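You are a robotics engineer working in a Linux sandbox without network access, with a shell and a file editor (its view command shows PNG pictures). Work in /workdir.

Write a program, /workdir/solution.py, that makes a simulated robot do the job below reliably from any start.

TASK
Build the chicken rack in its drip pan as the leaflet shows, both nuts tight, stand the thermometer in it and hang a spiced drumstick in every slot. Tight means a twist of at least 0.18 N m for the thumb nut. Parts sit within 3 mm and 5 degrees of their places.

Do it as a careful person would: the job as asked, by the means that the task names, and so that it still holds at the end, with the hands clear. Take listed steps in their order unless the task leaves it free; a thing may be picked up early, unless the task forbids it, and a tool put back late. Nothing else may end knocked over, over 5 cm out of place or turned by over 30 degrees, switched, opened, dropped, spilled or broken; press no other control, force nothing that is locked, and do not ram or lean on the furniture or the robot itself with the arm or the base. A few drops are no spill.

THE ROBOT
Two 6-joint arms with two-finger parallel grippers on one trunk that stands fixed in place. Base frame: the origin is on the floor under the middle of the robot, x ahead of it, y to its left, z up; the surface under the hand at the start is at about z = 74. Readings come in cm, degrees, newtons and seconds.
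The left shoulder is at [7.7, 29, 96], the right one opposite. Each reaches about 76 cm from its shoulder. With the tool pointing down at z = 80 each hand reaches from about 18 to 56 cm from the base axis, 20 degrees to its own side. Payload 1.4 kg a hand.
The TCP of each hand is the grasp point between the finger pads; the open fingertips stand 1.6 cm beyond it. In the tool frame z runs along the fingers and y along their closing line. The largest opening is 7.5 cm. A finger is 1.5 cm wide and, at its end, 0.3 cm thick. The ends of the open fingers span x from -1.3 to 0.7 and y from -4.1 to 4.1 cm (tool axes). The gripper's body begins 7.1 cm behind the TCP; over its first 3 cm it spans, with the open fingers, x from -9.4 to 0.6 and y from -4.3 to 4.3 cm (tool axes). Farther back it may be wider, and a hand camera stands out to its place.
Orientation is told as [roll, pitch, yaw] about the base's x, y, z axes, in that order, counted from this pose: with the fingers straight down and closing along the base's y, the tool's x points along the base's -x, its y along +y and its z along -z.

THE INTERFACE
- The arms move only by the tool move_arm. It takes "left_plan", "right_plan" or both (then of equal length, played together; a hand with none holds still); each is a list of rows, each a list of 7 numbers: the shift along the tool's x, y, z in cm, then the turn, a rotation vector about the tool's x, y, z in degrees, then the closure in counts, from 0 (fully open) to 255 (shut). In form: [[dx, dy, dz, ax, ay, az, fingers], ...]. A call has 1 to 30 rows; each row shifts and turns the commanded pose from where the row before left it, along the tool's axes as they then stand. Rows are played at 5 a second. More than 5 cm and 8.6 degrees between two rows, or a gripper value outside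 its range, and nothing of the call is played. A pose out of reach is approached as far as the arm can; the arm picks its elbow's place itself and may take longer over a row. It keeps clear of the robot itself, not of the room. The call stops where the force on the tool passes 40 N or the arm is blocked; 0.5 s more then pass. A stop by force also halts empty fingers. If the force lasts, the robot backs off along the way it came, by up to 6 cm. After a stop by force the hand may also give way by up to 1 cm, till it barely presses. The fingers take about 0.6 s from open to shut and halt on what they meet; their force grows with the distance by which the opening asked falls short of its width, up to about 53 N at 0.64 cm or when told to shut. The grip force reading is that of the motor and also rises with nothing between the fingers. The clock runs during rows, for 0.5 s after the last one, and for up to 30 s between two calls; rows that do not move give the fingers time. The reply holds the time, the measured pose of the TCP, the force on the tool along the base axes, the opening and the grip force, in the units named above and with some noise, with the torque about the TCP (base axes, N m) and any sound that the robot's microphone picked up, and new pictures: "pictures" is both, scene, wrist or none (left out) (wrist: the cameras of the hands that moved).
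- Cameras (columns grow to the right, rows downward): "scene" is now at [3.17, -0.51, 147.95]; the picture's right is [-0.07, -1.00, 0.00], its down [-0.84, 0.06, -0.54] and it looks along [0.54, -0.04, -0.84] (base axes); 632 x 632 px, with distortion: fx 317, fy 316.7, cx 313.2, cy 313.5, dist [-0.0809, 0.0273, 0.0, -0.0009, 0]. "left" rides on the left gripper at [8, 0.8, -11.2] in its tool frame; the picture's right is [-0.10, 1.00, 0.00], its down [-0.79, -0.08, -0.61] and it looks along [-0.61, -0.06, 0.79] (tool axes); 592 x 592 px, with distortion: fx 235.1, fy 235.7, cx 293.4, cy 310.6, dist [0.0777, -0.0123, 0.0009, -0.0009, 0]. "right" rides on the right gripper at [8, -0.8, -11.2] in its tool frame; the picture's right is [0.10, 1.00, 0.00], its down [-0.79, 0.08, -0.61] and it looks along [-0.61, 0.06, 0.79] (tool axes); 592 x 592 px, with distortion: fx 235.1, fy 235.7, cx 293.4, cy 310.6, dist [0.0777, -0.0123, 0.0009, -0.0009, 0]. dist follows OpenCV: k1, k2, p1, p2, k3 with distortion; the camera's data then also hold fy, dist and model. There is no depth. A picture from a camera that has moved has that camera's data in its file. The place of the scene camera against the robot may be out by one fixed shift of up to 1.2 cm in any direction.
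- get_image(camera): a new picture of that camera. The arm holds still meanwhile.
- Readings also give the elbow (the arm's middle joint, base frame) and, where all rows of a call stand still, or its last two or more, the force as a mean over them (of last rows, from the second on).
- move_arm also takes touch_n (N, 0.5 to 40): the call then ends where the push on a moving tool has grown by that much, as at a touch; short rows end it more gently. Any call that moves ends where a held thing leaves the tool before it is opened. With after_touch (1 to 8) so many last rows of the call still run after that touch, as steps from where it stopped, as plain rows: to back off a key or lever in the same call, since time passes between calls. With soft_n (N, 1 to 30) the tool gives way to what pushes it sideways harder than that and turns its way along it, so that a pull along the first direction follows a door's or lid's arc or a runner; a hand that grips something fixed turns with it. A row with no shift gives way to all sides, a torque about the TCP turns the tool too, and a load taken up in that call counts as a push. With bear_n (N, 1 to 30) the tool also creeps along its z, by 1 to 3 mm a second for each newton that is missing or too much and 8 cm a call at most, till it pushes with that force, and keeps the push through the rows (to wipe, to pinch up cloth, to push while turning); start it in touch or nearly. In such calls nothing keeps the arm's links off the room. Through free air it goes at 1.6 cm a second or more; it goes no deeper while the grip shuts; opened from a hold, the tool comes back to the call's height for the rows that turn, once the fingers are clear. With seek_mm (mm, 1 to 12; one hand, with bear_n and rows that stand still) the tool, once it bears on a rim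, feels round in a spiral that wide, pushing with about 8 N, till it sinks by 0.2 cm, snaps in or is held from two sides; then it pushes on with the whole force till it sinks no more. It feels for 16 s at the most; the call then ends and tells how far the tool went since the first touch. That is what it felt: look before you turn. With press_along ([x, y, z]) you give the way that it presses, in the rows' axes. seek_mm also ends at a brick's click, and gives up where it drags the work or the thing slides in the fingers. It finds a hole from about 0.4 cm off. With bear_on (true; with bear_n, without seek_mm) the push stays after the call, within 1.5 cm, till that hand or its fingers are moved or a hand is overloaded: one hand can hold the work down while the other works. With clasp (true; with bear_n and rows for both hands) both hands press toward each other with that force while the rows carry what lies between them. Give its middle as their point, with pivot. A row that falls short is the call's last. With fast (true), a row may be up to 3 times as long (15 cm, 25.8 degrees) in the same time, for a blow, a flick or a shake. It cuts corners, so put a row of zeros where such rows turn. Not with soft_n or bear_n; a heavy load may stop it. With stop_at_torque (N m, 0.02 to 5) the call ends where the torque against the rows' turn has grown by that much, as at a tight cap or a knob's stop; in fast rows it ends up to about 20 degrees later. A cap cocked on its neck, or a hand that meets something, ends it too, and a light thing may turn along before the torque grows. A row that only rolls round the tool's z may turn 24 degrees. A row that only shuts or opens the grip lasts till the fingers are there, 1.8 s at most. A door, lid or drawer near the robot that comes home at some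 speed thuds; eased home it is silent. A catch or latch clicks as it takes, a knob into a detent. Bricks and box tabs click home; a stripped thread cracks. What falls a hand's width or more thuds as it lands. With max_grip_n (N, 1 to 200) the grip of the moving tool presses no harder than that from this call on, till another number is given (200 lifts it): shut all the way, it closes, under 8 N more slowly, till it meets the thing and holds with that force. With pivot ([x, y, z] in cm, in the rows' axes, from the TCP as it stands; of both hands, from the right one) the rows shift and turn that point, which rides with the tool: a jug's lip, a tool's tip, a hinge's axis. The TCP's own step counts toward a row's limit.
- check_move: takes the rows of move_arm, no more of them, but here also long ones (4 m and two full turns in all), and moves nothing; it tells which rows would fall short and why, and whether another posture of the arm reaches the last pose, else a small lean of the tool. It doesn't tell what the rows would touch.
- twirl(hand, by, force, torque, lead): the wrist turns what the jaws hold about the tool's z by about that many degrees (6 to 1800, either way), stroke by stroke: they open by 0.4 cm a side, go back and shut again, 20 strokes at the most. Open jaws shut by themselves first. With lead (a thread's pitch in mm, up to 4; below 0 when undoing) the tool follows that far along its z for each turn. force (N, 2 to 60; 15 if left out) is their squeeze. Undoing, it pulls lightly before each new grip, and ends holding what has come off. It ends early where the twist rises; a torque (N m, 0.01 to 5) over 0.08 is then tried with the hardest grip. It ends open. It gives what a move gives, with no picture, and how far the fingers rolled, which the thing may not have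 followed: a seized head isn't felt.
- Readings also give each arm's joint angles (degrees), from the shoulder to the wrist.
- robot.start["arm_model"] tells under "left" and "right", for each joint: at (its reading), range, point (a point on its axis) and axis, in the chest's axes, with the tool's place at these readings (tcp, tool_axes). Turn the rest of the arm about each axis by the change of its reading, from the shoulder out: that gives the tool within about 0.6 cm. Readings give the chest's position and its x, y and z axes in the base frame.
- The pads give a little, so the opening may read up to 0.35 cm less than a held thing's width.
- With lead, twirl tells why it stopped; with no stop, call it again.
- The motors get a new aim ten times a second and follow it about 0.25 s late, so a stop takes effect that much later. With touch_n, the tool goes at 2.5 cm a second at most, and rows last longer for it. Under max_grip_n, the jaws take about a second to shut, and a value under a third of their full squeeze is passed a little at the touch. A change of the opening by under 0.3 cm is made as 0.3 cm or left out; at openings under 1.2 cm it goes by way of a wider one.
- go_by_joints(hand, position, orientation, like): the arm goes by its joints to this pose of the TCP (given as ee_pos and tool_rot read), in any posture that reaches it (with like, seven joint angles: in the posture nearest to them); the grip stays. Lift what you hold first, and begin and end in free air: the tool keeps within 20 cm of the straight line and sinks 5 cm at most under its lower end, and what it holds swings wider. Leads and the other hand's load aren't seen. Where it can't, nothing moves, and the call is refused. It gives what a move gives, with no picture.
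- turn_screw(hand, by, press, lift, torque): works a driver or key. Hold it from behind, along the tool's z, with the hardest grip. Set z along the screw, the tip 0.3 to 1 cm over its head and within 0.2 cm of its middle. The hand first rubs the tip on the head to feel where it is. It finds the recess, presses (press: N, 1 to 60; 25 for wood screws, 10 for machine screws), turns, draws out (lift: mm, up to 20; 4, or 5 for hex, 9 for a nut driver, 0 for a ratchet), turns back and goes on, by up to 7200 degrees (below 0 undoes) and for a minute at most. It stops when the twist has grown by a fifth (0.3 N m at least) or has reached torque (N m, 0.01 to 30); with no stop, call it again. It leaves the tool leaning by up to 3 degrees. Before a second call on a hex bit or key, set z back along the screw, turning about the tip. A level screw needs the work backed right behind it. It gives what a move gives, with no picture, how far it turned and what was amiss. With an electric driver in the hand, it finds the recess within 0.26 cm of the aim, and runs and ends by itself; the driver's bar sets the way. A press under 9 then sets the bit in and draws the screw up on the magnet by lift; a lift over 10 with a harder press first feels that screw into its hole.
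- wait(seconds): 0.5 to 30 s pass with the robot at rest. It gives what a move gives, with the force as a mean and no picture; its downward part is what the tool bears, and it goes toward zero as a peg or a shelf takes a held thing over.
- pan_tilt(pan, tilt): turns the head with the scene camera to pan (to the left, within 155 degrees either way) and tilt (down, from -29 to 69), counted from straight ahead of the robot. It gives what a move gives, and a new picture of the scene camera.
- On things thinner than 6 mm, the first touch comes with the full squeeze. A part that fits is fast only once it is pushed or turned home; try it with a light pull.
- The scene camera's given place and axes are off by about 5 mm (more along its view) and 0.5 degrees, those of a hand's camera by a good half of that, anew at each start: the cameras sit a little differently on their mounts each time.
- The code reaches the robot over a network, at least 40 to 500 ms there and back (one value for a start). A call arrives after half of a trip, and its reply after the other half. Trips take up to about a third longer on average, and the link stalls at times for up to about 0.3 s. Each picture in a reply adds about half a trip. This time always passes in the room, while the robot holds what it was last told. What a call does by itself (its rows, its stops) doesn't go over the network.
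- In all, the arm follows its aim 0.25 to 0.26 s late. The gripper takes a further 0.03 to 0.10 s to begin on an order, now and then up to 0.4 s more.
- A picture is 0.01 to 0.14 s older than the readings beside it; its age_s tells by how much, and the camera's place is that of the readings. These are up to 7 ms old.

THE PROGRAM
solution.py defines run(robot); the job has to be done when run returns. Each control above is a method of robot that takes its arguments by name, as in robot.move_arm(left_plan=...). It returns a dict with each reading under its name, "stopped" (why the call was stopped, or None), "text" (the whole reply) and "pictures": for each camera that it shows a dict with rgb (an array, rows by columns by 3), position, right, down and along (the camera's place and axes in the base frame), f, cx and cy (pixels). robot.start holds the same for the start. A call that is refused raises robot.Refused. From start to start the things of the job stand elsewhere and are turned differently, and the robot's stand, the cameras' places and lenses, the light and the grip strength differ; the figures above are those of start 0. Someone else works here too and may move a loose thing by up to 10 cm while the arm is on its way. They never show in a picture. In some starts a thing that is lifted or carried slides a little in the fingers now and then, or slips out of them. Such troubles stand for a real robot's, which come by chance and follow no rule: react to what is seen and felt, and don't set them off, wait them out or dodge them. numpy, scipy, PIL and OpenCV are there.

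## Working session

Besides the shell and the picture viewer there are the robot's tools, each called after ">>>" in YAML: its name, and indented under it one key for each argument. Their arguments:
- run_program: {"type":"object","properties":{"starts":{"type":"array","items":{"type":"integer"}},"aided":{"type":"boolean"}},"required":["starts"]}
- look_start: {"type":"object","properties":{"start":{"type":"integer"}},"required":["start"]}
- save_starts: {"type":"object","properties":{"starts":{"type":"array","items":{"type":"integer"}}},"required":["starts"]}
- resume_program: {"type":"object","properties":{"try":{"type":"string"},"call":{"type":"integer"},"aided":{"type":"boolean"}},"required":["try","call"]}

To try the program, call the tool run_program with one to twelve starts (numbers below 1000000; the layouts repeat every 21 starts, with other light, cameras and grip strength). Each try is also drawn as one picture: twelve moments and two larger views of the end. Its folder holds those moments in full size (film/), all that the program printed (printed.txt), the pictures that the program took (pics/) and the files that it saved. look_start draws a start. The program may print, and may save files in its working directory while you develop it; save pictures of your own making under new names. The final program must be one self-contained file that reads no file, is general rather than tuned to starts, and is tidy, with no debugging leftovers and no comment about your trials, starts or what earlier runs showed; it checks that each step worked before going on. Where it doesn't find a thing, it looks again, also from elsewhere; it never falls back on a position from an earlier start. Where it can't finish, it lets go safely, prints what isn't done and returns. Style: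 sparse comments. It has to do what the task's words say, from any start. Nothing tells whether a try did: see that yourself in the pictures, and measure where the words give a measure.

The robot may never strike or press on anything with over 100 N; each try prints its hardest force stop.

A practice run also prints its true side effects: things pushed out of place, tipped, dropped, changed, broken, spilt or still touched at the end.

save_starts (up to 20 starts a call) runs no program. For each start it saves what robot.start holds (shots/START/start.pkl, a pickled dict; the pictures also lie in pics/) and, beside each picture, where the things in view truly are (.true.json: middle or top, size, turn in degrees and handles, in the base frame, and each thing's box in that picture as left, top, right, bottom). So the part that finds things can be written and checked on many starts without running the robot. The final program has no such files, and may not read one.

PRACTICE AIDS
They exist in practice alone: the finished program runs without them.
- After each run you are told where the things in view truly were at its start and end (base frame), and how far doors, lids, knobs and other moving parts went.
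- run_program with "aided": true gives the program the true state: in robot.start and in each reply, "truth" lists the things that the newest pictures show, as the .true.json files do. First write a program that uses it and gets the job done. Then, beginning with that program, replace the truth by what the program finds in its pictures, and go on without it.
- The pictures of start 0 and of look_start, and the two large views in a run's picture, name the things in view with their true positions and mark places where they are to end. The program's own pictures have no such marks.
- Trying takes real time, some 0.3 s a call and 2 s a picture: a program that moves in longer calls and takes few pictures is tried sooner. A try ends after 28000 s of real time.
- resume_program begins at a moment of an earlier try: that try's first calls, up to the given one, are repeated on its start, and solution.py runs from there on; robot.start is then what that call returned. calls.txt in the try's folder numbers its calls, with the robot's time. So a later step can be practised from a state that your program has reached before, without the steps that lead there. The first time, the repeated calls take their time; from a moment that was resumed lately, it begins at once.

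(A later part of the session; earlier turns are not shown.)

```bash
cd /workdir && cat src/h_motion.py src/i_grasp.py src/j_work.py x/dev.py x/e1.py
```

```text
# ---------------------------------------------------------------- moving

FRICTION = np.array([0.45, 1.0, 0.7, 0.65, 0.6, 0.65])
STIFFNESS = np.radians([80, 80, 80, 10, 10, 10])
LEVER = np.radians([45, 45, 35, 24, 18, 10])
MARGIN = 3.0


class Trouble(Exception):
    """A step did not work and has to be tried afresh."""


def eased(n):
    return 0.5 - 0.5 * np.cos(np.linspace(0, math.pi, n + 1)[1:])


class Arm:
    """Moves one arm between true poses, allowing for its errors and for the friction of its soft joints."""

    def __init__(self, robot, world, hand):
        self.robot, self.world, self.hand = robot, world, hand
        self.other = HANDS[hand == 'left']
        self.aim = world.told[hand]
        self.closure = 0
        self.friction = FRICTION.copy()
        self.bias = np.zeros(6)
        self.reply = robot.start

    @property
    def q(self):
        return self.world.joints(self.hand)

    @property
    def tool(self):
        return self.world.pose(self.hand)

    @property
    def load(self):
        return self.world.held(self.hand)

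    @property
    def width(self):
        return self.world.width[self.hand]

    @property
    def force(self):
        return np.array(self.reply[self.hand + '_force'])

    def solve(self, T):
        return inverse(self.hand, inv(self.world.base(self.hand)) @ T)

    def balls(self, hand, postures, own):
        T, points, axes = chain(hand, np.asarray(postures))
        centres = np.concatenate([arm_balls(hand, points, axes),
                                  own[:, :3] @ T[:, :3, :3].transpose(0, 2, 1) + T[:, None, :3, 3]], 1)
        return apply(self.world.base(hand), centres.reshape(-1, 3)), np.tile(np.r_[ARM_RADII, own[:, 3]], len(T))

    def clearance(self, postures, width=None, skip=(), load=None, alone=False, enough=MARGIN + 1):
        """The least room about the arm and its load at each posture."""
        own = gripper_shape(round(self.width if width is None else width, 1)).balls
        if load:
            own = np.r_[own, np.c_[apply(load.local, load.shape.balls[:, :3]), load.shape.balls[:, 3]]]
        P, r = self.balls(self.hand, postures, own)
        room = STAND.distance(P, r + enough)
        room.reshape(len(postures), -1)[:, :3] = ARM_RADII[:3] + enough
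        for t in self.world.things:
            if t.known and t not in skip and t.parent != self.hand:
                room = t.shape.distance(apply(inv(self.world.pose(t)), P), room)
        if not alone:
            Q, s = self.balls(self.other, [self.world.joints(self.other)], gripper_shape(OPEN).balls[::2])
            room = np.minimum(room, (cdist(P, Q) - s - 1.5).min(1))
        return (room - r).reshape(len(postures), -1).min(1)

    def route(self, goal):
        """Postures that lead to the goal by straight moves of the joints, clear of everything."""
        ends, rng = np.array([self.q, goal]), self.world.rng
        room = self.clearance(ends, load=self.load)

        def free(a, b):
            Q = np.linspace(a, b, 2 + int(norm((b - a) * LEVER) / 1.5))
            away = np.linalg.norm((Q[:, None] - ends) * LEVER, axis=2)
            need = (np.minimum(0.7 * room, room - 0.1) + 0.12 * away).min(1)
            return (self.clearance(Q, load=self.load) >= np.minimum(need, MARGIN)).all()

        def nearest(tree, q):
            return min(tree, key=lambda branch: norm((branch[-1] - q) * LEVER))

        if free(*ends):
            return [goal]
        trees = [[[ends[0]]], [[goal]]]
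        for i in range(900):
            mine, other = trees[i % 2], trees[1 - i % 2]
            aim = ends[0] + rng.random() * (goal - ends[0]) + rng.normal([0, -15, -5, 0, 0, 0], min(8 + i / 4, 35))
            branch = nearest(mine, aim)
            step = np.clip(aim, *LIMITS.T) - branch[-1]
            q = branch[-1] + step * min(1, rng.choice([5, 12, 30]) / (norm(step * LEVER) + 1e-6))
            if free(branch[-1], q):
                mine.append(branch + [q])
                rest = nearest(other, q)
                if free(q, rest[-1]):
                    path, short = (mine[-1] + rest[::-1])[::-1 if i % 2 else 1], []
                    while len(path) > 1:
                        path = path[next(k for k in range(len(path) - 1, 0, -1) if k == 1 or free(path[0], path[k])):]
                        short.append(path[0])
                    return short
        raise Trouble('no free way for the %s arm' % self.hand)

    def call(self, control, **arguments):
        try:
            self.reply = getattr(self.robot, control)(**arguments)
        except self.robot.Refused as refusal:
            raise Trouble(str(refusal)) from None
        self.world.read(self.reply)
        cut_short = self.reply['stopped'] or ('out of reach' in self.reply['text'] and 'out of reach')
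        if cut_short or control not in ('move_arm', 'wait'):
            self.aim = self.world.told[self.hand]
        return cut_short

    def play(self, aims, rest=0, **options):
        rows = []
        for T in aims:
            step = twist_of(inv(self.aim) @ T)
            n = max(1, math.ceil(max(norm(step[:3]) / 4.9, norm(step[3:]) / 8.5)))
            rows += [np.r_[turn(-step[3:] * k / n) @ step[:3], step[3:]] / n for k in range(n)]
            self.aim = T
        rows = [[*map(float, row), self.closure] for row in rows + [np.zeros(6)] * rest]
        for k in range(0, len(rows), 30):
            stopped = self.call('move_arm', **{self.hand + '_plan': rows[k:k + 30]}, **options)
            if stopped:
                raise Trouble('the %s arm stopped: %s' % (self.hand, stopped))

    def spring(self, q, wrench=np.zeros(6), point=(0, 0, 0)):
        """How far the aim has to lead each joint to bear the load and to give that force and torque."""
        J = jacobian(self.hand, q, apply(forward(self.hand, q), point))
        torque = J.T @ (wrench * np.repeat([0.573, 1], 3)) + weight_torque(self.hand, q) - self.world.torque(self.hand, q)
        return torque / STIFFNESS + self.bias

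    def lead(self):
        return inverse(self.hand, self.aim) - inverse(self.hand, self.world.told[self.hand]) - self.spring(self.q)

    def follow(self, path, rest=1, wrench=None, point=(0, 0, 0)):
        """Leads the joints through true postures, one for each row; in free air it learns their friction."""
        world, hand = self.world, self.hand
        start, before, side = world.q[hand], self.q, world.side[hand]
        frame = world.told[hand] @ inv(forward(hand, start))
        q, lead, aims = start, np.clip(self.lead(), -self.friction - 0.6, self.friction + 0.6), []
        for true in path:
            side = np.clip(side + (true - before) / 0.05, -1, 1)
            step = true - world.joint_error(hand, true, side) - q
            short = np.sign(step) * self.friction - lead
            lead += short * (1 - np.exp(-abs(step) / np.where(short * step > 0, 0.12, 0.6)))
            q, before = q + step, true
            aim = q + lead + self.spring(q, np.zeros(6) if wrench is None else wrench, point)
            aims.append(frame @ forward(hand, np.clip(aim, LIMITS[:, 0] - 2.5, LIMITS[:, 1] + 2.5)))
        self.play(aims, rest)
        if wrench is None and rest and self.q[2] > 35:
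            slid = (abs(lead) > 0.97 * self.friction) & ((world.q[hand] - start) * np.sign(lead) > 0.5)
            miss = np.clip(self.lead() - np.sign(lead) * self.friction, -0.8, 0.8) * slid
            self.bias += 0.2 * miss
            self.friction = np.maximum(self.friction + 0.15 * miss * np.sign(lead), 0.1)

    def travel(self, goal):
        start = self.q
        for q in self.route(goal):
            rows = max(abs(q - start).max() / 4.5, norm((q - start) * LEVER) / 2.8)
            stops = np.linspace(start, q, 2 + int(rows / 22))
            for a, b in zip(stops, stops[1:]):
                self.follow([a + t * (b - a) for t in eased(3 + int(rows / (len(stops) - 1)))], 0)
            start = q

    def glide(self, goal, pace=0.7, wrench=None, point=(0, 0, 0)):
        """A slow straight move of the tool."""
        A, B = self.tool @ pose(point), goal @ pose(point)
        way = gap(A, B)
        steps = eased(2 + int(max(norm(way[:3]), norm(way[3:]) / 6) / pace))
        path = self.solve(np.array([between(A, B, t) @ inv(pose(point)) for t in steps]))
        if spare(path).min() < -5:
            raise Trouble('that is beyond the reach of the %s arm' % self.hand)
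        self.follow(path, 1, wrench, point)

    def settle(self, goal, point=(0, 0, 0), within=(0.06, 0.06, 0.1, 1, 1, 1), tries=6):
        """Small corrections, mostly by the wrist, until a point of the tool is where it should be."""
        for _ in range(tries):
            miss = gap(self.tool, goal, point) / within
            if abs(miss).max() < 1:
                return
            J = jacobian(self.hand, self.q, apply(forward(self.hand, self.q), point)) / np.array(within)[:, None]
            step = np.linalg.solve(J.T @ J + np.diag([3, 4, 4, 0.3, 0.2, 0.2]), J.T @ miss)
            self.follow([self.q + step * min(1, 3 / abs(step).max())])

    def relax(self):
        """Takes the tension out of the joints, so that nothing springs when the fingers open."""
        q = self.world.q[self.hand]
        self.play([self.world.told[self.hand] @ inv(forward(self.hand, q)) @ forward(self.hand, q + self.bias)])

    def jaws(self, width, force=200):
        self.closure = int(np.clip(round(255 * (1 - width / OPEN)), 0, 255))
        self.play([], 2, max_grip_n=force)


# ---------------------------------------------------------------- choosing grips

ROUND = ('nut', 'thermometer', 'drumstick')
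BACK = 4.5
Grip = collections.namedtuple('Grip', 'pose width cost')
Reach = collections.namedtuple('Reach', 'cost spin away')


def fan(point, closing, width, depths, cost):
    """Grips on one point from all sides; a depth says how far beyond the TCP that point lies."""
    first = -X if closing[2] else -Z
    for a in range(0, 360, 8):
        z = turn(a * closing) @ first
        for y in (closing, -closing) if point[0] or point[1] else (closing,):
            for k, depth in enumerate(depths):
                yield Grip(pose(np.array(point) - depth * z, np.c_[np.cross(y, z), y, z]), width, cost + 0.4 * k)


GRIPS = {kind: [grip for line in lines for grip in fan(*line)] for kind, lines in {
    'upright': [((0, 0, 14.6), Y, 4.0, [0.5], 0.5), ((0, 0, 14.6), X, 2.2, [0.5], 0.5), ((0, 0, 11.5), Y, 2.2, [0.5], 0),
                ((0, 0, 11.5), X, 1.0, [0.5], 0), ((0, 0, 6), Y, 2.2, [0.7], 0)],
    'brace': [((x, 0, 0.1), Y, 1.2, [1.1, 1.3], x / 3) for x in (0, 3, 6, 9)],
    'rail': [((x, 0, 1.2), Y, 0.8, [0.9, 1.2], x / 2 - 1.5) for x in (3, 5.5, 8)] + [((0, 0, 1.4), Y, 2.0, [0.8, 1.1], 1)],
    'nut': [((0, 0, 1.35), Y, 3.0, [0.8, 1.1], 0)],
    'thermometer': [((0, 0, 3.55), Y, 3.6, [0.8], 0), ((1.1, 0, 3.55), Z, 1.2, [1.1], 2)]
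    + [((0, 0, z), Y, 0.34, [1.0], 2 - z / 3) for z in (1.5, -1, -3)],
    'drumstick': [((0, 0, KNOB), Y, 2.25, [0.8], 0), ((0, 0, 2.9), Y, 1.25, [0.9], 2), ((0, 0, -2.4), Y, 3.8, [0.6], 4)],
}.items()}


def spins(kind, T):
    """The turns that leave a thing looking the same."""
    if kind in ROUND:
        level = heading(T[2, :2])
        return [pose(R=Rz(level + a)) for a in range(0, 360, 12)]
    return [pose(R=Rz(a) @ Rx(b)) for a in (0, 180) for b in ((0, 90, 180, 270) if kind == 'brace' else (0,))]


def strain(q):
    """A cost for postures near the joints' ends, where nothing is left for corrections."""
    return 3 * (np.maximum(1 - spare(q) / [10, 10, 20, 10, 25, 15], 0) ** 2).sum(-1)


def reaches(arm, thing, way, slack, choice=None):
    """For each grip with which the arm can lead the thing along a way and let go at its end, how best to do it."""
    T, carried = way[-1], np.array(way[:-1]) @ inv(way[-1])
    grips, turns = GRIPS[thing.kind], np.array(spins(thing.kind, T))
    which = np.array([(i, k) for i in (range(len(grips)) if choice is None else choice) for k in range(len(turns))])
    if not len(which):
        return {}
    tools = T @ turns[which[:, 1]] @ np.array([g.pose for g in grips])[which[:, 0]]
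    keep = np.flatnonzero(tools[:, 2, 2] < 0.2)
    keep = np.repeat(keep[spare(arm.solve(tools[keep])).min(1) > 0], 3)
    which, tools = which[keep], tools[keep]
    back, across = -tools[:, :3, 2], tools[:, :3, 1]
    share = np.resize([0.5, 0, 1], len(keep))[:, None]
    away = unit((1 - share) * back + share * unit(Z - across[:, 2:] * across + 0.1 * back))
    stations = np.repeat(tools[:, None], 3 + len(carried), 1)
    stations[:, :3, :3, 3] += away[:, None] * [[0], [BACK / 2], [BACK]]
    stations[:, 3:] = carried @ stations[:, 3:]
    Q = arm.solve(stations)
    widths, best = np.array([g.width for g in grips])[which[:, 0]], {}
    for width in np.unique(widths):
        rows = np.flatnonzero((widths == width) & (spare(Q).min((1, 2)) > 0))
        balls, room = gripper_shape(round(width + slack, 1)).balls, np.full(len(rows), 2.5)
        for k in range(Q.shape[1]):
            if len(rows):
                free = arm.clearance(Q[rows, k], width + slack, [thing], alone=True, enough=2.5) - 0.6 * (k == 2)
                if k < 3:
                    M = inv(T) @ stations[rows, k]
                    P = balls[:, :3] @ M[:, :3, :3].transpose(0, 2, 1) + M[:, None, :3, 3]
                    own = thing.shape.distance(P.reshape(-1, 3), np.tile(balls[:, 3] + 1, len(rows)))
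                    own = (own.reshape(len(rows), -1) - balls[:, 3]).min(1)
                    free = np.minimum(free, np.maximum(own, 5 * own - 2.2))
                room = np.minimum(room, free)
                rows, room = rows[room > 0.5], room[room > 0.5]
        costs = strain(Q[rows]).max(1, initial=0) + 0.8 / room + 4 * across[rows, 2] ** 2 + 0.5 * (1 - back[rows, 2])
        for row, cost in zip(rows, costs):
            i, k = which[row]
            if i not in best or cost < best[i].cost - 0.02:
                best[i] = Reach(cost, turns[k], away[row])
    return best


# ---------------------------------------------------------------- looking, taking and putting down

PARK = np.array([-50, -10, 100, 70, 90, 0.0])
SEEN = 0.5
PAD = (0, 0, 0.8)
Hop = collections.namedtuple('Hop', 'arm grip take give way')


class Worker:
    def __init__(self, robot):
        self.robot = robot
        self.world = World(robot.start)
        self.arms = {h: Arm(robot, self.world, h) for h in HANDS}
        self.pan = self.world.one('pan')
        self.views = collections.deque(maxlen=5)

    def picture(self, camera):
        self.views.append(self.world.view(camera, self.robot.get_image(camera=camera)['pictures'][camera]))
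        return self.views[-1]

    def look(self, camera):
        return self.world.see(self.picture(camera))

    def park(self, arm):
        if norm((arm.q - PARK) * LEVER) > 5:
            arm.travel(PARK)

    def nearer(self, point):
        return self.arms['left' if point[1] > 0 else 'right']

    def face(self, arm, points, near, far, lowest=35, unlike=None):
        """Brings a hand's camera to where it sees the points, if possible not along a given direction."""
        world, rng, n = self.world, self.world.rng, 4000
        points = np.reshape(points, (-1, 3))
        A = Rz(rng.uniform(0, 360, n)) @ Ry(rng.uniform(90 + lowest, 175, n)) @ Rz(rng.uniform(0, 360, n))
        distance, aside = rng.uniform(near, far, n), rng.uniform(-25, 25, n)
        eyes = points.mean(0) - distance[:, None] * A[:, :, 2]
        T = np.tile(np.eye(4), (n, 1, 1))
        T[:, :3, :3] = A @ Rx(aside) @ Ry(rng.uniform(5, 25, n))
        T[:, :3, 3] = eyes - T[:, :3, :3] @ world.mount[arm.hand][:3, 3]
        Q = arm.solve(T)
        cost = 2 * distance / near + strain(Q) + np.linalg.norm((Q - arm.q) * LEVER, axis=1) / 60 + abs(aside) / 80
        if unlike is not None:
            cost += 2.5 * (A[:, :, 2] @ unit(unlike)) ** 2
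        best = [i for i in np.argsort(cost) if spare(Q[i]).min() > 2][:250]
        options = []
        for i in np.array(best)[arm.clearance(Q[best], load=arm.load) > 2.5][:40] if best else ():
            there = copy.copy(world)
            there.q = {**world.q, arm.hand: Q[i] - world.joint_error(arm.hand, Q[i])}
            options.append((cost[i] + 8 * there.hidden(arm.hand, eyes[i], points + 2.2 * unit(eyes[i] - points)).mean(), i))
        if not options:
            raise Trouble('no place to look from')
        arm.travel(Q[min(options)[1]])

    def accept(self, things, found, least):
        """Gives the best poses that were found to things of one kind that are still missing."""
        world = self.world
        for score, T in found:
            missing = [t for t in things if not t.known]
            apart = [norm(T[:3, 3] - world.pose(t)[:3, 3]) for t in world.all(things[0].kind) if t.known]
            if missing and score > least and min(apart, default=99) > {'board': 20, 'nut': 2.5}.get(things[0].kind, 4):
                world.put(missing[0], T, lying(1.0, 4))

    def survey(self):
        world = self.world
        for arm in self.arms.values():
            world.see_fingers(world.view(arm.hand, self.robot.start['pictures'][arm.hand]))
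        for arm in self.arms.values():
            arm.travel(np.r_[min(arm.q[0], 25), PARK[1:]])
            arm.travel(PARK)
        view = world.view('scene', self.robot.pan_tilt(pan=-4, tilt=60)['pictures']['scene'])
        self.views.append(view)
        for kind in ('table', 'leaflet', 'board', 'drumstick', 'pan', 'rail', 'brace', 'upright'):
            things = world.all(kind)
            found = find(world, [view], things[0], (55, 0), 25 if kind == 'table' else 65, count=6 + len(things))
            self.accept(things, found, 0.2 if kind == 'table' else 0.45)
        world.see(view, search=False)
        for kind in ('rail', 'brace', 'pan'):
            self.face(self.arms['left'], world.pose(world.one(kind))[:3, 3] + 2 * Z, 28, 40, 50)
            self.look('left')
        self.park(self.arms['left'])
        self.views.append(view)
        edge = world.pose(world.one('table'))[:3, 3] - [35, 0, -2]
        for x, y in ((15, -5), (10, -38), (28, -42), (42, -35)):
            self.face(self.arms['right'], edge + [x, y, 0], 28, 45, 40)
            self.look('right')
        for kind in ('block', 'thermometer', 'nut'):
            self.accept(world.all(kind), find(world, self.views, world.one(kind), (55, 0), 65), 0.3 if kind == 'block' else 0.5)
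        world.see(self.views[-1], search=False)

    def confirm(self, camera, thing):
        if self.look(camera).get(thing, 1) < SEEN:
            raise Trouble('the %s is not where it was' % thing.kind)

    def options(self, thing, way, slack):
        return {(arm, i): reach for arm in self.arms.values() for i, reach in reaches(arm, thing, way, slack).items()}

    def plan(self, thing, way):
        now, grips = self.world.pose(thing), GRIPS[thing.kind]
        start, end = self.options(thing, [shifted(now, 3 * Z), now], 1.6), self.options(thing, way, 1.0)
        both = [(start[k].cost + end[k].cost + grips[k[1]].cost, k) for k in start if k in end]
        if not both:
            raise Trouble('no grip on the %s' % thing.kind)
        key = min(both, key=lambda b: b[0])[1]
        return Hop(key[0], grips[key[1]], start[key], end[key], way)

    def take(self, thing, hop, force=200):
        world, arm = self.world, hop.arm

        def target(back):
            return shifted(world.pose(thing) @ hop.take.spin @ hop.grip.pose, back * hop.take.away)

        self.park(self.arms[arm.other])
        arm.jaws(hop.grip.width + 1.6)
        arm.travel(arm.solve(target(BACK)))
        self.confirm(arm.hand, thing)
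        arm.glide(target(2.2))
        arm.settle(target(2.2), PAD, (0.2, 0.2, 0.3, 2, 2, 2))
        self.confirm(arm.hand, thing)
        arm.glide(target(0))
        arm.settle(target(0), PAD, (0.12, 0.12, 0.12, 1, 1, 1))
        self.confirm(arm.hand, thing)
        arm.jaws(0, force)
        if not -0.55 < arm.width - hop.grip.width < 0.3:
            self.let_go(hop, hop.take.away)
            raise Trouble('missed the %s' % thing.kind)
        world.hand_over(thing, arm.hand)
        world.loosen(thing, (0.04, 0.15, 0.04, 1, 0.5, 1), arm.tool[:3, :3], apply(arm.tool, PAD))
        middle = apply(hop.take.spin @ hop.grip.pose, PAD)
        world.assume(thing, lambda T: apply(T, middle)[1:2], [0.04])
        arm.glide(shifted(arm.tool, 3 * Z))

    def let_go(self, hop, away, parent=None):
        arm, thing = hop.arm, hop.arm.load
        arm.relax()
        if thing:
            self.world.hand_over(thing, parent)
        arm.jaws(max(hop.grip.width, arm.width) + 1.0)
        arm.glide(shifted(arm.tool, BACK * away))

    def watch(self, arm, cameras, slid):
        """Looks at what a hand holds, which may have slid in the fingers by about so much."""
        thing = arm.load
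        self.world.loosen(thing, slid * np.array([1, 0.1, 1, 2, 12, 2]), arm.tool[:3, :3], apply(arm.tool, PAD))
        return max(self.look(camera).get(thing, 0) for camera in cameras)


# ---- development aids
import pickle, time, traceback
np.set_printoptions(precision=2, suppress=True, linewidth=190)
KIND={'drip pan':'pan','rack upright':'upright','cross brace':'brace','slotted rail':'rail','oven thermometer':'thermometer','spiced drumstick':'drumstick','thumb nut':'nut'}
MID={'pan':1,'upright':8.2,'brace':0,'rail':1,'thermometer':0,'drumstick':0,'nut':.9}
def true_pose(t):
    k=KIND[t['name']]
    R=Rz(t['yaw'])@Rx(t['tilt']) if k in('drumstick','thermometer') else Rz(t['yaw']+90)
    return k,pose(np.array(t['centre'])-R[:,2]*MID[k],R)
class Recorder:
    def __init__(s, robot):
        s.robot=robot; s.Refused=robot.Refused; s.start=robot.start; s.log=[('start',{},s.pack(robot.start))]
    def pack(s,r):
        r=dict(r)
        if r.get('pictures'): r['pictures']={c:{**p,'rgb':cv2.imencode('.png',np.asarray(p['rgb']),[cv2.IMWRITE_PNG_COMPRESSION,1])[1]} for c,p in r['pictures'].items()}
        return r
    def __getattr__(s,name):
        def f(**kw):
            r=getattr(s.robot,name)(**kw); s.log.append((name,kw,s.pack(r))); s.last=r; return r
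        return f
    def save(s): pickle.dump(s.log,open('log.pkl','wb'))
def room18(w,truth):
    for t in truth:
        k,T=true_pose(t); w.put(next(a for a in w.all(k) if not a.known),T,lying(.04,.3))
    w.put(w.one('leaflet'),pose((59.96,-11.95,74),Rz(3.03)),lying(.3,.5)); w.put(w.one('block'),pose((50,-41,74)),lying(.1,.5))
    w.put(w.all('board')[0],pose((40.5,-25.65,74),Rz(1)),lying(.3,.5)); w.put(w.all('board')[1],pose((38.4,18.4,74),Rz(-2.7)),lying(.3,.5)); w.put(w.one('table'),pose((53,-3,74)),lying(.5,.2))
LOG=open('dbg.txt','w'); REC=[]
def say(*a):
    print('%4d'%(len(REC[0].log)-1 if REC else 0),*a,file=LOG,flush=True)
def off(w,t,truth):
    T=w.pose(t); c=[U for k,U in map(true_pose,truth or []) if k==t.kind]
    if not c: return None
    m=[0,0,MID[t.kind]]; return min((apply(T,m)-apply(U,m) for U in c),key=norm)
def report(w,truth):
    for t in w.things:
        if t.kind!='drumstick' or not t.known: say('  ',t.kind,t.known and (w.pose(t)[:3,3],round(heading(w.pose(t)[:,0])),off(w,t,truth)))
def instrument(j,r):
    REC.append(r); w=j.world; see=w.see
    def see2(view,*a,**k):
        h=view.camera if view.camera!='scene' else 'left'; A=w.pose(h); s=see(view,*a,**k); held=[t for t in w.things if t.known and t.parent in HANDS]
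        say('see',view.camera[0],'inn%.2f'%norm(gap(A,w.pose(h))[:3]),' '.join('%s%d'%(t.kind[:2],min(9,v*10)) for t,v in s.items() if t.kind not in('drumstick','board','leaflet') or t in held),'d'+''.join('%d'%min(9,v*10) for t,v in s.items() if t.kind=='drumstick'),*[off(w,t,r.last.get('truth')) for t in held])
        r.log[-1][2]['world']=([(t.known,t.parent if not isinstance(t.parent,Thing) else w.things.index(t.parent),t.local) for t in w.things],w.x.copy(),view.readings)
        return s
    w.see=see2
    plan=j.plan
    def plan2(thing,*a,**k):
        t0=time.time(); hop=plan(thing,*a,**k); T=w.pose(thing)@hop.take.spin@hop.grip.pose; U=hop.way[-1]@hop.give.spin@hop.grip.pose
        say('PLAN',thing.kind,'%.0fs'%(time.time()-t0),hop.arm.hand,'w',hop.grip.width,'at',T[:3,3].round(),'q',hop.arm.solve(T).round(),'to',U[:3,3].round(),'q',hop.arm.solve(U).round(),'cost %.1f %.1f'%(hop.take.cost,hop.give.cost)); return hop
    j.plan=plan2
    for a in j.arms.values():
        def wrap_(a=a,jaws=a.jaws,call=a.call):
            def jaws2(*x,**k): jaws(*x,**k); x[0]==0 and say('jaws',x,a.width,a.reply[a.hand+'_grasp_force'])
            def call2(*x,**k):
                s=call(*x,**k); extra=[l for l in a.reply['text'].split('\n') if not l.startswith(('left_','right_','time','chest','head','left joints','right joints'))]
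                if extra or s: say('TEXT',s,extra)
                return s
            a.jaws=jaws2; a.call=call2
        wrap_()
    global find
    f0=find
    def find2(w,views,thing,*a,**k):
        t0=time.time(); f=f0(w,views,thing,*a,**k); g=[]
        for s,T in f:
            if all(norm(T[:3,3]-U[:3,3])>4 for _,U in g): g.append((s,T))
        say('find',thing.kind,'%.0fs'%(time.time()-t0),' '.join('%.2f(%.0f,%.0f)'%(s,T[0,3],T[1,3]) for s,T in g[:len(w.all(thing.kind))+2][-4:])); return f
    find=find2

class Job(Worker):
    def aim(self, hop, T):
        return T @ hop.give.spin @ inv(hop.take.spin) @ inv(hop.arm.load.local)

    def miss(self, hop, T):
        return gap(T @ hop.give.spin @ inv(hop.take.spin), self.world.pose(hop.arm.load))

    def lower(self, hop, goal, entry, cameras, within, tip=(0, 0, 0)):
        arm, thing = hop.arm, hop.arm.load
        for attempt in range(4):
            arm.glide(self.aim(hop, shifted(goal(), (entry + 0.7) * Z)))
            for k in range(4):
                self.watch(arm, cameras, 0.02)
                over = shifted(goal(), (entry + 0.3) * Z)
                say('  over', self.miss(hop, over), 'doubt', self.world.doubt(thing, self.pan))
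                if k and (abs(self.miss(hop, over)) < 1.5 * np.array(within)).all():
                    break
                arm.settle(self.aim(hop, over), apply(thing.local, tip), within)
            for k in range(9):
                offset = 0.04 * k * Rz(100 * k) @ X
                high = self.miss(hop, goal())[2]
                arm.glide(self.aim(hop, shifted(goal(), offset + max(high - 0.7, -0.3) * Z)), 0.4, np.zeros(6))
                say('  down', self.miss(hop, goal()), arm.force)
                if self.miss(hop, goal())[2] < 0.15:
                    return
        raise Trouble('did not go in')

    def helper(self, arm, points):
        other = self.arms[arm.other]
        self.face(other, points, 16, 35, 15, np.reshape(points, (-1, 3)).mean(0) - self.world.camera(arm.hand)[0][:3, 3])
        return [arm.hand, other.hand]

    def upright(self, thing, end):
        w = self.world
        x = end * SPAN * np.sign(w.pose(self.pan)[0, 0])
        goal = lambda: w.pose(self.pan) @ pose((x, 0, FLOOR))
        hop = self.plan(thing, [shifted(goal(), 3 * Z), goal()]); arm = hop.arm
        self.take(thing, hop)
        arm.travel(arm.solve(self.aim(hop, shifted(goal(), 3 * Z))))
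        cameras = self.helper(arm, apply(goal(), [(0, y, 1) for y in (-4, 4)]))
        self.watch(arm, cameras, 0.2)
        self.lower(hop, goal, 0.65, cameras, (0.07, 0.07, 0.12, 0.8, 1, 0.5))
        for f in (4, 10, 0):
            arm.follow([arm.q] * 2, 2, np.array([0, 0, -f, 0, 0, 0.]), thing.local[:3, 3]); say('press', f, self.miss(hop, goal()), arm.force)
        self.watch(arm, cameras, 0.02)
        self.let_go(hop, hop.give.away, self.pan)
        w.loosen(thing, (0.1, 0.1, 0.1, 1, 1, 1)); [self.look(c) for c in cameras]
        say('seated', twist_of(thing.local))

def run(robot):
    r = Recorder(robot); j = Job(r); instrument(j, r)
    try:
        j.survey(); report(j.world, r.start.get('truth'))
        U = sorted(j.world.all('upright'), key=lambda t: -t.local[0, 3])
        j.upright(U[0], 1); j.upright(U[1], -1)
    except Exception: say(traceback.format_exc()); print(traceback.format_exc()[-300:])
    r.save()
```

>>> run_program:
  starts: [3,18]
  aided: true

```text
start 3: the program ran to its end; ended at 209 s after 101 calls; force stops 0; side effects: none; picture: runs/010_start3/film.png
truly, at the start (base frame, cm): drip pan middle [44.9, -10.4, 75.0], turned 87.0 degrees; rack upright middle [33.7, -47.5, 82.2], turned -79.0 degrees; rack upright middle [40.3, -46.7, 82.2], turned -92.0 degrees; cross brace middle [49.4, 39.4, 74.6], turned -87.0 degrees; slotted rail middle [43.9, 29.3, 75.0], turned -93.0 degrees; oven thermometer middle [27.2, -47.7, 75.8], turned 6.0 degrees; spiced drumstick middle [32.9, 14.6, 76.5], turned 176.0 degrees; spiced drumstick middle [39.9, 14.1, 76.5], turned 176.0 degrees; spiced drumstick middle [46.9, 13.7, 76.5], turned 176.0 degrees; spiced drumstick middle [53.9, 13.2, 76.5], turned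 176.0 degrees; spiced drumstick middle [60.9, 12.8, 76.5], turned 176.0 degrees; spiced drumstick middle [31.8, -28.9, 76.5], turned -5.0 degrees; spiced drumstick middle [38.7, -29.5, 76.5], turned -5.0 degrees; spiced drumstick middle [45.7, -30.2, 76.5], turned -5.0 degrees; spiced drumstick middle [52.7, -30.8, 76.5], turned -5.0 degrees; spiced drumstick middle [59.6, -31.4, 76.5], turned -5.0 degrees
truly, at the end (base frame, cm): drip pan middle [44.9, -10.4, 75.0], turned 87.0 degrees; rack upright middle [31.5, -9.6, 82.6], turned -94.0 degrees; rack upright middle [58.2, -11.2, 82.6], turned -94.0 degrees; cross brace middle [49.4, 39.4, 74.6], turned -87.0 degrees; slotted rail middle [43.9, 29.3, 75.0], turned -93.0 degrees; oven thermometer middle [27.2, -47.7, 75.8], turned 6.0 degrees; spiced drumstick middle [32.9, 14.6, 76.5], turned 176.0 degrees; spiced drumstick middle [39.9, 14.1, 76.5], turned 176.0 degrees; spiced drumstick middle [46.9, 13.7, 76.5], turned 176.0 degrees; spiced drumstick middle [53.9, 13.2, 76.5], turned 176.0 degrees; spiced drumstick middle [60.9, 12.8, 76.5], turned 176.0 degrees; spiced drumstick middle [31.8, -28.9, 76.5], turned -5.0 degrees; spiced drumstick middle [38.7, -29.5, 76.5], turned -5.0 degrees; spiced drumstick middle [45.7, -30.2, 76.5], turned -5.0 degrees; spiced drumstick middle [52.7, -30.8, 76.5], turned -5.0 degrees; spiced drumstick middle [59.6, -31.4, 76.5], turned -5.0 degrees

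start 18: the program ran to its end; ended at 194 s after 100 calls; force stops 0; side effects: none; picture: runs/010_start18/film.png
truly, at the start (base frame, cm): drip pan middle [37.3, -1.6, 75.0], turned -89.0 degrees; rack upright middle [25.3, -45.1, 82.2], turned -70.0 degrees; rack upright middle [43.4, -42.5, 82.2], turned -77.0 degrees; cross brace middle [44.3, 45.6, 74.6], turned -91.0 degrees; slotted rail middle [46.4, 34.6, 75.0], turned -93.0 degrees; oven thermometer middle [63.8, -45.3, 75.8], turned 141.0 degrees; spiced drumstick middle [24.4, 19.3, 76.5], turned 177.0 degrees; spiced drumstick middle [31.4, 19.0, 76.5], turned 177.0 degrees; spiced drumstick middle [38.4, 18.6, 76.5], turned 177.0 degrees; spiced drumstick middle [45.4, 18.3, 76.5], turned 177.0 degrees; spiced drumstick middle [52.4, 18.0, 76.5], turned 177.0 degrees; spiced drumstick middle [26.5, -26.1, 76.5], turned 1.0 degrees; spiced drumstick middle [33.5, -26.0, 76.5], turned 1.0 degrees; spiced drumstick middle [40.5, -25.9, 76.5], turned 1.0 degrees; spiced drumstick middle [47.5, -25.7, 76.5], turned 1.0 degrees; spiced drumstick middle [54.5, -25.6, 76.5], turned 1.0 degrees
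truly, at the end (base frame, cm): drip pan middle [37.3, -1.6, 75.0], turned -89.0 degrees; rack upright middle [23.9, -1.7, 82.6], turned -89.0 degrees; rack upright middle [50.7, -1.4, 82.6], turned -89.0 degrees; cross brace middle [44.3, 45.6, 74.6], turned -91.0 degrees; slotted rail middle [46.4, 34.6, 75.0], turned -93.0 degrees; oven thermometer middle [63.8, -45.3, 75.8], turned 141.0 degrees; spiced drumstick middle [24.4, 19.3, 76.5], turned 177.0 degrees; spiced drumstick middle [31.4, 19.0, 76.5], turned 177.0 degrees; spiced drumstick middle [38.4, 18.6, 76.5], turned 177.0 degrees; spiced drumstick middle [45.4, 18.3, 76.5], turned 177.0 degrees; spiced drumstick middle [52.4, 18.0, 76.5], turned 177.0 degrees; spiced drumstick middle [26.5, -26.1, 76.5], turned 1.0 degrees; spiced drumstick middle [33.5, -26.0, 76.5], turned 1.0 degrees; spiced drumstick middle [40.5, -25.9, 76.5], turned 1.0 degrees; spiced drumstick middle [47.5, -25.7, 76.5], turned 1.0 degrees; spiced drumstick middle [54.5, -25.6, 76.5], turned 1.0 degrees
```

```bash
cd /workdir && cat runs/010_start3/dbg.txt
```

```text
   5 find table 0s 0.29(58,-6) 0.24(58,-12) 0.20(58,9)
   5 find leaflet 2s 0.80(67,2) 0.51(91,-43) 0.48(28,-22)
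   5 find board 3s 0.89(46,14) 0.87(45,-29) 0.67(51,13)
   5 find drumstick 1s 1.02(59,13) 0.91(58,-30) 0.66(46,10) 0.65(32,10)
   5 find pan 1s 0.77(44,-10) 0.51(50,-10) 0.36(35,-10)
   5 find rail 1s 0.72(43,29) 0.46(38,29) 0.42(47,29)
   5 find brace 1s 0.95(48,39) 0.71(55,40) 0.71(41,39)
   5 find upright 1s 0.62(39,-46) 0.56(33,-47) 0.26(42,-49) 0.18(89,-56)
   5 see s inn0.00 pa9 up8 up8 br9 ra9 ta9 d9999999978
   7 see l inn0.91 br8 ra9 d9987
   9 see l inn0.11 br9 ra9 d9
  11 see l inn0.20 pa9 up9 up9 ra9 d97979898
  16 see r inn0.87 pa9 up2 up9 br9 ra8 d98889995
  19 see r inn0.28 up9 up9 d99995
  23 see r inn0.18 pa9 up8 up8 d9897
  25 see r inn0.25 pa9 up9 d999
  25 find block 2s 0.41(54,-46) 0.26(22,-33) 0.24(23,-12)
  25 find thermometer 3s 0.57(26,-48) 0.26(90,-53) 0.25(89,-26)
  25 find nut 1s 0.77(41,-56) 0.70(50,-52) 0.31(32,10) 0.30(23,-21)
  25 see r inn0.01 pa9 up9 nu7 bl9 d9999
  25    pan (array([ 43.92, -10.08,  74.01]), -3, array([-0.98,  0.32,  0.01]))
  25    upright (array([ 39.44, -46.24,  73.98]), -2, array([-0.86,  0.47, -0.02]))
  25    upright (array([ 32.87, -47.16,  73.99]), 11, array([-0.83,  0.34, -0.01]))
  25    brace (array([48.32, 39.75, 74.59]), 3, array([-1.08,  0.35, -0.01]))
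  25    rail (array([42.82, 29.62, 73.99]), -3, array([-1.07,  0.32, -0.01]))
  25    nut (array([ 41.25, -55.82,  74.  ]), 0, None)
  25    nut (array([ 49.91, -51.59,  74.  ]), 0, None)
  25    thermometer (array([ 26.4 , -48.06,  75.8 ]), 7, array([-0.8 , -0.36,  0.  ]))
  25    board (array([45.86, 13.83, 74.02]), -4, None)
  25    board (array([ 44.83, -29.63,  74.01]), -5, None)
  25    block (array([ 54.16, -45.45,  74.  ]), 0, None)
  25    leaflet (array([68.2 ,  1.47, 73.99]), -7, None)
  25    table (array([57.78, -6.97, 74.  ]), 0, None)
  25 PLAN upright 0s right w 4.0 at [ 39. -46.  89.] q [-31.   9. 119.  23.  75. -25.] to [ 57. -11.  89.] q [ 22.  46.  63.  42. 103.  22.] cost 0.5 0.6
  29 see r inn0.22 pa9 up8 up8 nu9 nu9 bl8 d8887
  32 see r inn0.02 pa9 up8 up7 nu9 nu6 bl8 d9877
  35 see r inn0.01 pa9 up8 up8 nu9 bl8 d9887
  36 jaws (0, 200) 3.95 55.9
  43 see r inn0.15 pa9 up7 d8 [-0.95  0.41 -0.14]
  44 see l inn0.18 pa8 up9 d999 [-0.9   0.39 -0.17]
  46 see r inn0.02 pa9 up8 d99 [-0.86  0.42 -0.11]
  47 see l inn0.01 pa9 up9 d999 [-0.87  0.4  -0.09]
  47   over [-0.42 -0.08 -0.19 -0.03  0.53  0.04] doubt [0.03 0.02 0.02]
  49 see r inn0.05 pa8 up8 d9 [-0.87  0.44 -0.11]
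  50 see l inn0.01 pa7 up9 d999 [-0.86  0.42 -0.11]
  50   over [-0.02 -0.06 -0.1  -0.01 -0.12  0.09] doubt [0.03 0.02 0.02]
  51   down [ 0.13 -0.03  0.    0.04 -0.38  0.09] [ 0.3  0.4 -1.7]
  52 press 4 [ 0.02 -0.07 -0.2  -0.04 -0.18  0.1 ] [0.2 0.2 3.2]
  53 press 10 [-0.16 -0.15 -0.5  -0.21  0.19  0.13] [ 0.7  1.1 11.2]
  54 press 0 [ 0.   -0.12 -0.37 -0.13 -0.12  0.07] [1.4 0.4 5.3]
  55 see r inn0.23 pa8 up8 d98 [-0.88  0.32 -0.17]
  56 see l inn0.02 pa8 up8 d999 [-0.89  0.33 -0.16]
  60 see r inn0.11 pa9 up9 d98
  61 see l inn0.01 pa8 up8 d989
  61 seated [13.39 -0.03  0.27 -0.05  0.29 -0.47]
  61 PLAN upright 0s right w 2.2 at [ 33. -47.  81.] q [-23.  48.  87.  66. 103. -32.] to [31. -9. 81.] q [29. 47. 88. 67. 77. 29.] cost 0.5 0.7
  67 see r inn0.09 pa8 up9 up8 nu9 th7 d774
  69 see r inn0.03 pa8 up8 up8 nu9 th6 d974
  74 see r inn0.03 pa8 up8 nu9 th6 d9635
  75 jaws (0, 200) 2.17 56.0
  81 see r inn0.13 pa9 up9 ra9 d98999875 [-0.89  0.28 -0.14]
  82 see l inn0.05 pa8 up9 up8 nu2 th7 bl8 d99534 [-0.89  0.29 -0.14]
  84 see r inn0.03 pa9 up9 ra9 d98999888 [-0.96  0.25 -0.15]
  85 see l inn0.01 pa8 up9 up9 nu2 th9 bl9 d99644 [-0.95  0.25 -0.15]
  85   over [ 0.28 -0.    0.36 -0.17 -0.56  0.08] doubt [0.02 0.02 0.02]
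  88 see r inn0.04 pa6 up9 d99999888 [-0.95  0.26 -0.16]
  89 see l inn0.02 pa8 up9 up9 nu2 th9 bl8 d99534 [-0.94  0.25 -0.16]
  89   over [ 0.04  0.01 -0.04 -0.06 -0.21  0.04] doubt [0.02 0.02 0.02]
  90   down [ 0.01  0.08  0.2  -0.01  0.05 -0.03] [ 0.1 -0.7 -0.3]
  91   down [ 0.03  0.08 -0.09 -0.    0.09  0.07] [1.8 1.2 2.9]
  92 press 4 [ 0.04  0.06 -0.15 -0.07  0.09  0.04] [1.3 1.6 6.1]
  93 press 10 [ 0.25  0.06 -0.39 -0.08 -0.35  0.09] [ 1.5  1.2 12.8]
  94 press 0 [ 0.05 -0.01 -0.24 -0.17  0.1   0.01] [1.3 1.5 4.8]
  95 see r inn0.15 pa9 up9 d999999879 [-0.93  0.27 -0.18]
  96 see l inn0.00 pa8 up9 up9 nu2 bl6 d934 [-0.94  0.27 -0.17]
 100 see r inn0.07 pa9 up9 d99999968
 101 see l inn0.02 pa7 up9 up9 nu2 th9 bl7 d9934
 101 seated [-13.45   0.02   0.29  -0.12   0.35   0.02]
```

View /workdir/runs/010_start3/film.png

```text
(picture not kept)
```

```bash
cd /workdir && grep -v " see " runs/010_start18/dbg.txt; cat v/lib.py v/fake.py v/py ed.py; ls runs/010_start18 runs/010_start18/pics | head -30
```

```text
   5 find table 0s 0.26(54,-1) 0.22(54,13) 0.21(54,-6)
   5 find leaflet 2s 0.84(59,-11)
   5 find board 2s 0.89(38,19) 0.88(40,-25) 0.71(45,-25) 0.69(33,19)
   5 find drumstick 1s 0.97(52,18) 0.83(54,-25) 0.63(40,-21) 0.62(31,15)
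   5 find pan 1s 0.79(37,-1) 0.50(31,-1) 0.43(43,-1)
   5 find rail 1s 0.56(46,35) 0.34(41,35) 0.32(51,35)
   5 find brace 1s 0.94(44,46) 0.75(49,46) 0.70(37,46)
   5 find upright 1s 0.62(43,-41) 0.53(25,-44) 0.19(85,-51)
  22 find block 2s 0.39(50,-40) 0.27(18,-42) 0.22(23,10)
  22 find thermometer 3s 0.85(64,-45) 0.31(69,-41) 0.31(66,-38)
  22 find nut 1s 0.77(56,-44) 0.53(35,-40) 0.28(46,15) 0.26(52,14)
  22    pan (array([37.01, -1.06, 74.01]), 1, array([-0.29,  0.54,  0.01]))
  22    upright (array([ 43.09, -41.89,  73.98]), 13, array([-0.31,  0.61, -0.02]))
  22    upright (array([ 25.05, -44.55,  73.99]), 20, array([-0.25,  0.55, -0.01]))
  22    brace (array([43.98, 45.98, 74.6 ]), -1, array([-0.32,  0.38, -0.  ]))
  22    rail (array([46.09, 35.06, 73.99]), -3, array([-0.31,  0.46, -0.01]))
  22    nut (array([ 55.55, -43.48,  74.  ]), 0, None)
  22    nut (array([ 35.32, -39.68,  74.  ]), 0, None)
  22    thermometer (array([ 63.44, -44.72,  75.8 ]), 141, array([-0.36,  0.58, -0.  ]))
  22    board (array([38.05, 18.93, 74.01]), -3, None)
  22    board (array([ 40.21, -25.1 ,  74.02]), 1, None)
  22    block (array([ 49.69, -40.39,  74.  ]), 0, None)
  22    leaflet (array([ 59.68, -11.39,  74.  ]), 3, None)
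  22    table (array([52.66, -1.93, 74.  ]), 0, None)
  22 PLAN upright 0s right w 4.0 at [ 43. -42.  89.] q [-21.  18. 105.  37.  76. -32.] to [50. -1. 89.] q [ 35.  51.  51.  58. 103.  32.] cost 0.5 0.6
  31 jaws (0, 200) 3.97 54.1
  41   over [-0.27 -0.21 -0.16 -0.26  0.72 -0.04] doubt [0.03 0.03 0.03]
  45   over [-0.13 -0.11 -0.11 -0.06  0.56 -0.11] doubt [0.03 0.02 0.02]
  53   over [-0.06  0.05  0.03  0.02  0.26  0.04] doubt [0.03 0.02 0.02]
  54   down [-0.06 -0.01 -0.1  -0.09  0.29 -0.13] [ 3.   2.9 -0.5]
  55 press 4 [-0.15 -0.05 -0.21 -0.13  0.39 -0.12] [3.  1.5 1.7]
  56 press 10 [-0.3  -0.12 -0.36 -0.25  0.63 -0.11] [0.8 0.3 8.8]
  57 press 0 [-0.18 -0.05 -0.3  -0.13  0.45 -0.12] [ 0.  -0.7  3.3]
  64 seated [13.34 -0.05  0.26  0.03  0.02 -0.34]
  64 PLAN upright 0s right w 2.2 at [ 25. -44.  81.] q [-21.  31. 117.  51. 106. -38.] to [24. -1. 81.] q [45. 45. 90. 63. 73. 42.] cost 0.5 0.7
  75 jaws (0, 200) 2.16 54.2
  84   over [ 0.18  0.1   0.45  0.11 -0.38  0.1 ] doubt [0.02 0.02 0.03]
  88   over [-0.08 -0.07 -0.07 -0.18  0.16  0.12] doubt [0.02 0.02 0.02]
  89   down [ 0.03  0.07  0.23  0.1  -0.05  0.1 ] [-0.2 -0.3 -1.7]
  90   down [ 0.01  0.06 -0.08  0.07 -0.03  0.03] [ 1.4 -0.7  2.2]
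  91 press 4 [ 0.03  0.07 -0.14  0.01 -0.08 -0.12] [1.3 0.5 4.9]
  92 press 10 [ 0.2   0.05 -0.32 -0.13 -0.51 -0.2 ] [ 3.1  1.8 13.6]
  93 press 0 [ 0.    0.01 -0.18 -0.2  -0.03 -0.24] [2.6 0.8 5.7]
 100 seated [-13.44  -0.     0.21  -0.09   0.42  -0.08]
import glob,pickle,json,sys,time,os
for f in sorted(glob.glob('/workdir/src/[a-z]_*.py')): exec(compile(open(f).read(),f,'exec'))
np.set_printoptions(precision=2,suppress=True,linewidth=190)
KIND={'drip pan':'pan','rack upright':'upright','cross brace':'brace','slotted rail':'rail','oven thermometer':'thermometer','spiced drumstick':'drumstick','thumb nut':'nut'}
MID={'pan':1,'upright':8.2,'brace':0,'rail':1,'thermometer':0,'drumstick':0,'nut':.9}
def true_pose(t):
    k=KIND[t['name']]
    R=Rz(t['yaw'])@Rx(t['tilt']) if k in('drumstick','thermometer') else Rz(t['yaw']+90)
    return k,pose(np.array(t['centre'])-R[:,2]*MID[k],R)
def overlay(w,view,size=600,box=None,skip=()):
    ms=w.matches(view,skip); im=np.clip(view.rgb[...,::-1],0,255).astype(np.uint8)
    c,h=(view.size/2,view.size[0]/2) if box is None else (np.array(box[:2]),box[2])
    k=size/(2*h); M=np.array([[k,0,size/2-k*c[0]],[0,k,size/2-k*c[1]]]); im=cv2.warpAffine(im,M,(size,size),flags=cv2.INTER_CUBIC)
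    for m in ms:
        m.linearise(view,np.zeros(6)); m.measure(view,np.full(len(m.points),2.))
        for p,g in zip(m.uv,m.good): cv2.circle(im,tuple(((M[:,:2]@p+M[:,2])*8).round().astype(int).tolist()),6,(0,255,0) if g else (255,0,255),-1,cv2.LINE_AA,3)
    return im if view.camera=='scene' else im[::-1,::-1].copy()
def sheet(ims,cols,out='/workdir/v/a.png'):
    H=max(i.shape[0] for i in ims);W=max(i.shape[1] for i in ims)
    ims=[cv2.copyMakeBorder(i,0,H-i.shape[0],0,W-i.shape[1],0) for i in ims]
    while len(ims)%cols: ims.append(ims[0]*0)
    cv2.imwrite(out,np.vstack([np.hstack(ims[i:i+cols]) for i in range(0,len(ims),cols)]))
def load_pic(f):
    j=json.load(open(f[:-4]+'.json')); j['rgb']=cv2.imread(f)[...,::-1]; return j
def load_log(d):
    L=pickle.load(open('/workdir/runs/%s/log.pkl'%d,'rb'))
    for n,kw,r in L:
        if r.get('pictures'): r={**r,'pictures':{c:{**p,'rgb':cv2.imdecode(p['rgb'],1)} for c,p in r['pictures'].items()}}
        yield n,kw,r
def layout(s):
    d=pickle.load(open(f'/workdir/shots/{s}/start.pkl','rb')); w=World(d)
    for t,T in zip(w.things,pickle.load(open(f'/workdir/v/w{s//10}.pkl','rb'))[s]):
        if T is not None: w.put(t,T,lying(.1,.3))
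    class R: start=d
    return w,{h:Arm(R,w,h) for h in HANDS}
# kinematic stand-in for the robot, to catch coding errors
import sys,pickle,importlib.util,numpy as np,time
from scipy.spatial.transform import Rotation as Rot
import os; os.chdir('/tmp')
sp=importlib.util.spec_from_file_location('s','/workdir/solution.py'); S=importlib.util.module_from_spec(sp); sp.loader.exec_module(S)
class Fake:
    class Refused(Exception): pass
    def __init__(s,start):
        s.start=start; s.r=dict(start); w=S.World(start); s.T=dict(w.told); s.mount=w.mount; s.n=0; s.rows=0
    def move_arm(s,**kw):
        s.n+=1
        for h in S.HANDS:
            for row in kw.get(h+'_plan',[]):
                assert S.norm(row[:3])<=5 and S.norm(row[3:6])<=8.6; s.rows+=1
                s.T[h]=s.T[h]@S.twist(np.array(row[:6])); s.r[h+'_width']=7.5*(1-row[6]/255) if row[6]<255 else S.HOP.grip.width
            T=s.T[h]; s.r[h+'_ee_pos']=T[:3,3]; s.r[h+'_tool_rot']=Rot.from_matrix(T[:3,:3]@S.DOWN).as_euler('xyz',degrees=True); s.r[h+'_joint angles']=np.insert(S.inverse(h,T),2,0)
        return {**s.r,'pictures':{}}
    def pan_tilt(s,**k): return s.get_image('scene')
    def get_image(s,camera):
        p=dict(s.start['pictures'][camera])
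        if camera!='scene': C=s.T[camera]@s.mount[camera]; p.update(position=C[:3,3],right=C[:3,0],down=C[:3,1],along=C[:3,2])
        return {'pictures':{camera:p}}
if __name__=='__main__':
    f=Fake(pickle.load(open('/workdir/shots/%s/start.pkl'%sys.argv[1],'rb'))); t=time.time()
    S.World.see=lambda w,v,*a,**k:{t:1. for t in w.things}
    take=S.Worker.take
    def take2(s,thing,hop,*a,**k): S.HOP=hop; return take(s,thing,hop,*a,**k)
    S.Worker.take=take2; f0=S.find; S.find=lambda w,V,*a,**k:f0(w,[w.view('scene',f.start['pictures']['scene'])],*a,**k)
    S.run(f); print(f.n,f.rows,time.time()-t)
#!/bin/bash
ulimit -v 2500000; export OMP_NUM_THREADS=1 OPENBLAS_NUM_THREADS=1 OPENCV_FOR_THREADS_NUM=1; exec timeout ${T:-400} python -u "$@"
def _p(p):
    import glob
    return glob.glob('/workdir/src/%s_*.py'%p)[0] if len(p)==1 else p
def sub(p,a,b,new):
    p=_p(p); s=open(p).read(); i=s.index(a); j=s.index(b,i+1) if b else len(s); open(p,'w').write(s[:i]+new+s[j:])
def rep(p,a,b,n=1):
    p=_p(p); s=open(p).read(); assert s.count(a)==n or (n==0 and a in s),(a,s.count(a)); open(p,'w').write(s.replace(a,b))
runs/010_start18:
calls.txt
dbg.txt
film
film.png
log.pkl
pics
printed.txt
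solution.py

runs/010_start18/pics:
000_left.json
000_left.png
000_right.json
000_right.png
000_scene.json
000_scene.png
007_scene.json
007_scene.png
010_left.json
010_left.png
012_left.json
012_left.png
015_left.json
015_left.png
020_right.json
020_right.png
024_right.json
024_right.png
028_right.json
```

```bash
cd /workdir && head -c 900 runs/010_start18/calls.txt; echo; tail -n 3 runs/010_start18/calls.txt | cut -c1-200; du -sh runs/010_start18; df -h . | tail -1; ls runs/004_start18/pics | head -50
```

```text
1 3.0 s move_arm
2 8.5 s move_arm
3 11.2 s move_arm
4 16.4 s move_arm
5 17.6 s pan_tilt
6 32.5 s move_arm
7 32.7 s get_image
8 35.2 s move_arm
9 35.4 s get_image
10 39.9 s move_arm
11 40.1 s get_image
12 45.8 s move_arm
13 51.3 s move_arm
14 51.5 s get_image
15 57.5 s move_arm
16 59.6 s move_arm
17 59.8 s get_image
18 63.8 s move_arm
19 66.1 s move_arm
20 66.3 s get_image
21 69.7 s move_arm
22 69.8 s get_image
23 78.6 s move_arm
24 81.5 s move_arm
25 83.6 s move_arm
26 83.8 s get_image
27 85.9 s move_arm
28 86.1 s get_image
29 88.4 s move_arm
30 88.6 s get_image
31 90.2 s move_arm
32 92.3 s move_arm
33 95.6 s move_arm
34 100.3 s move_arm
35 104.1 s move_arm
36 107.8 s move_arm
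37 108.0 s get_image
38 108.5 s get_image
39 110.6 s move_arm
40 110.8 s get_image
41 111.2 s get_image
42 112.7 s move_arm
43 113.8 s move_arm
44 114.0 s get_image
45 114.4 s get_image
46 115.8 s move_arm
47 116.9
98 192.8 s move_arm
99 193.0 s get_image
100 193.6 s get_image
46M	runs/010_start18
/dev/vda        252G  2.0G   80G   3% /
000_left.json
000_left.png
000_right.json
000_right.png
000_scene.json
000_scene.png
002_left.json
002_left.png
005_left.json
005_left.png
007_left.json
007_left.png
009_left.json
009_left.png
012_left.json
012_left.png
014_left.json
014_left.png
017_left.json
017_left.png
019_left.json
019_left.png
022_left.json
022_left.png
024_left.json
024_left.png
026_left.json
026_left.png
029_left.json
029_left.png
034_right.json
034_right.png
036_right.json
036_right.png
039_right.json
039_right.png
041_right.json
041_right.png
045_right.json
045_right.png
047_right.json
047_right.png
050_right.json
050_right.png
052_right.json
052_right.png
055_right.json
055_right.png
059_right.json
059_right.png
```

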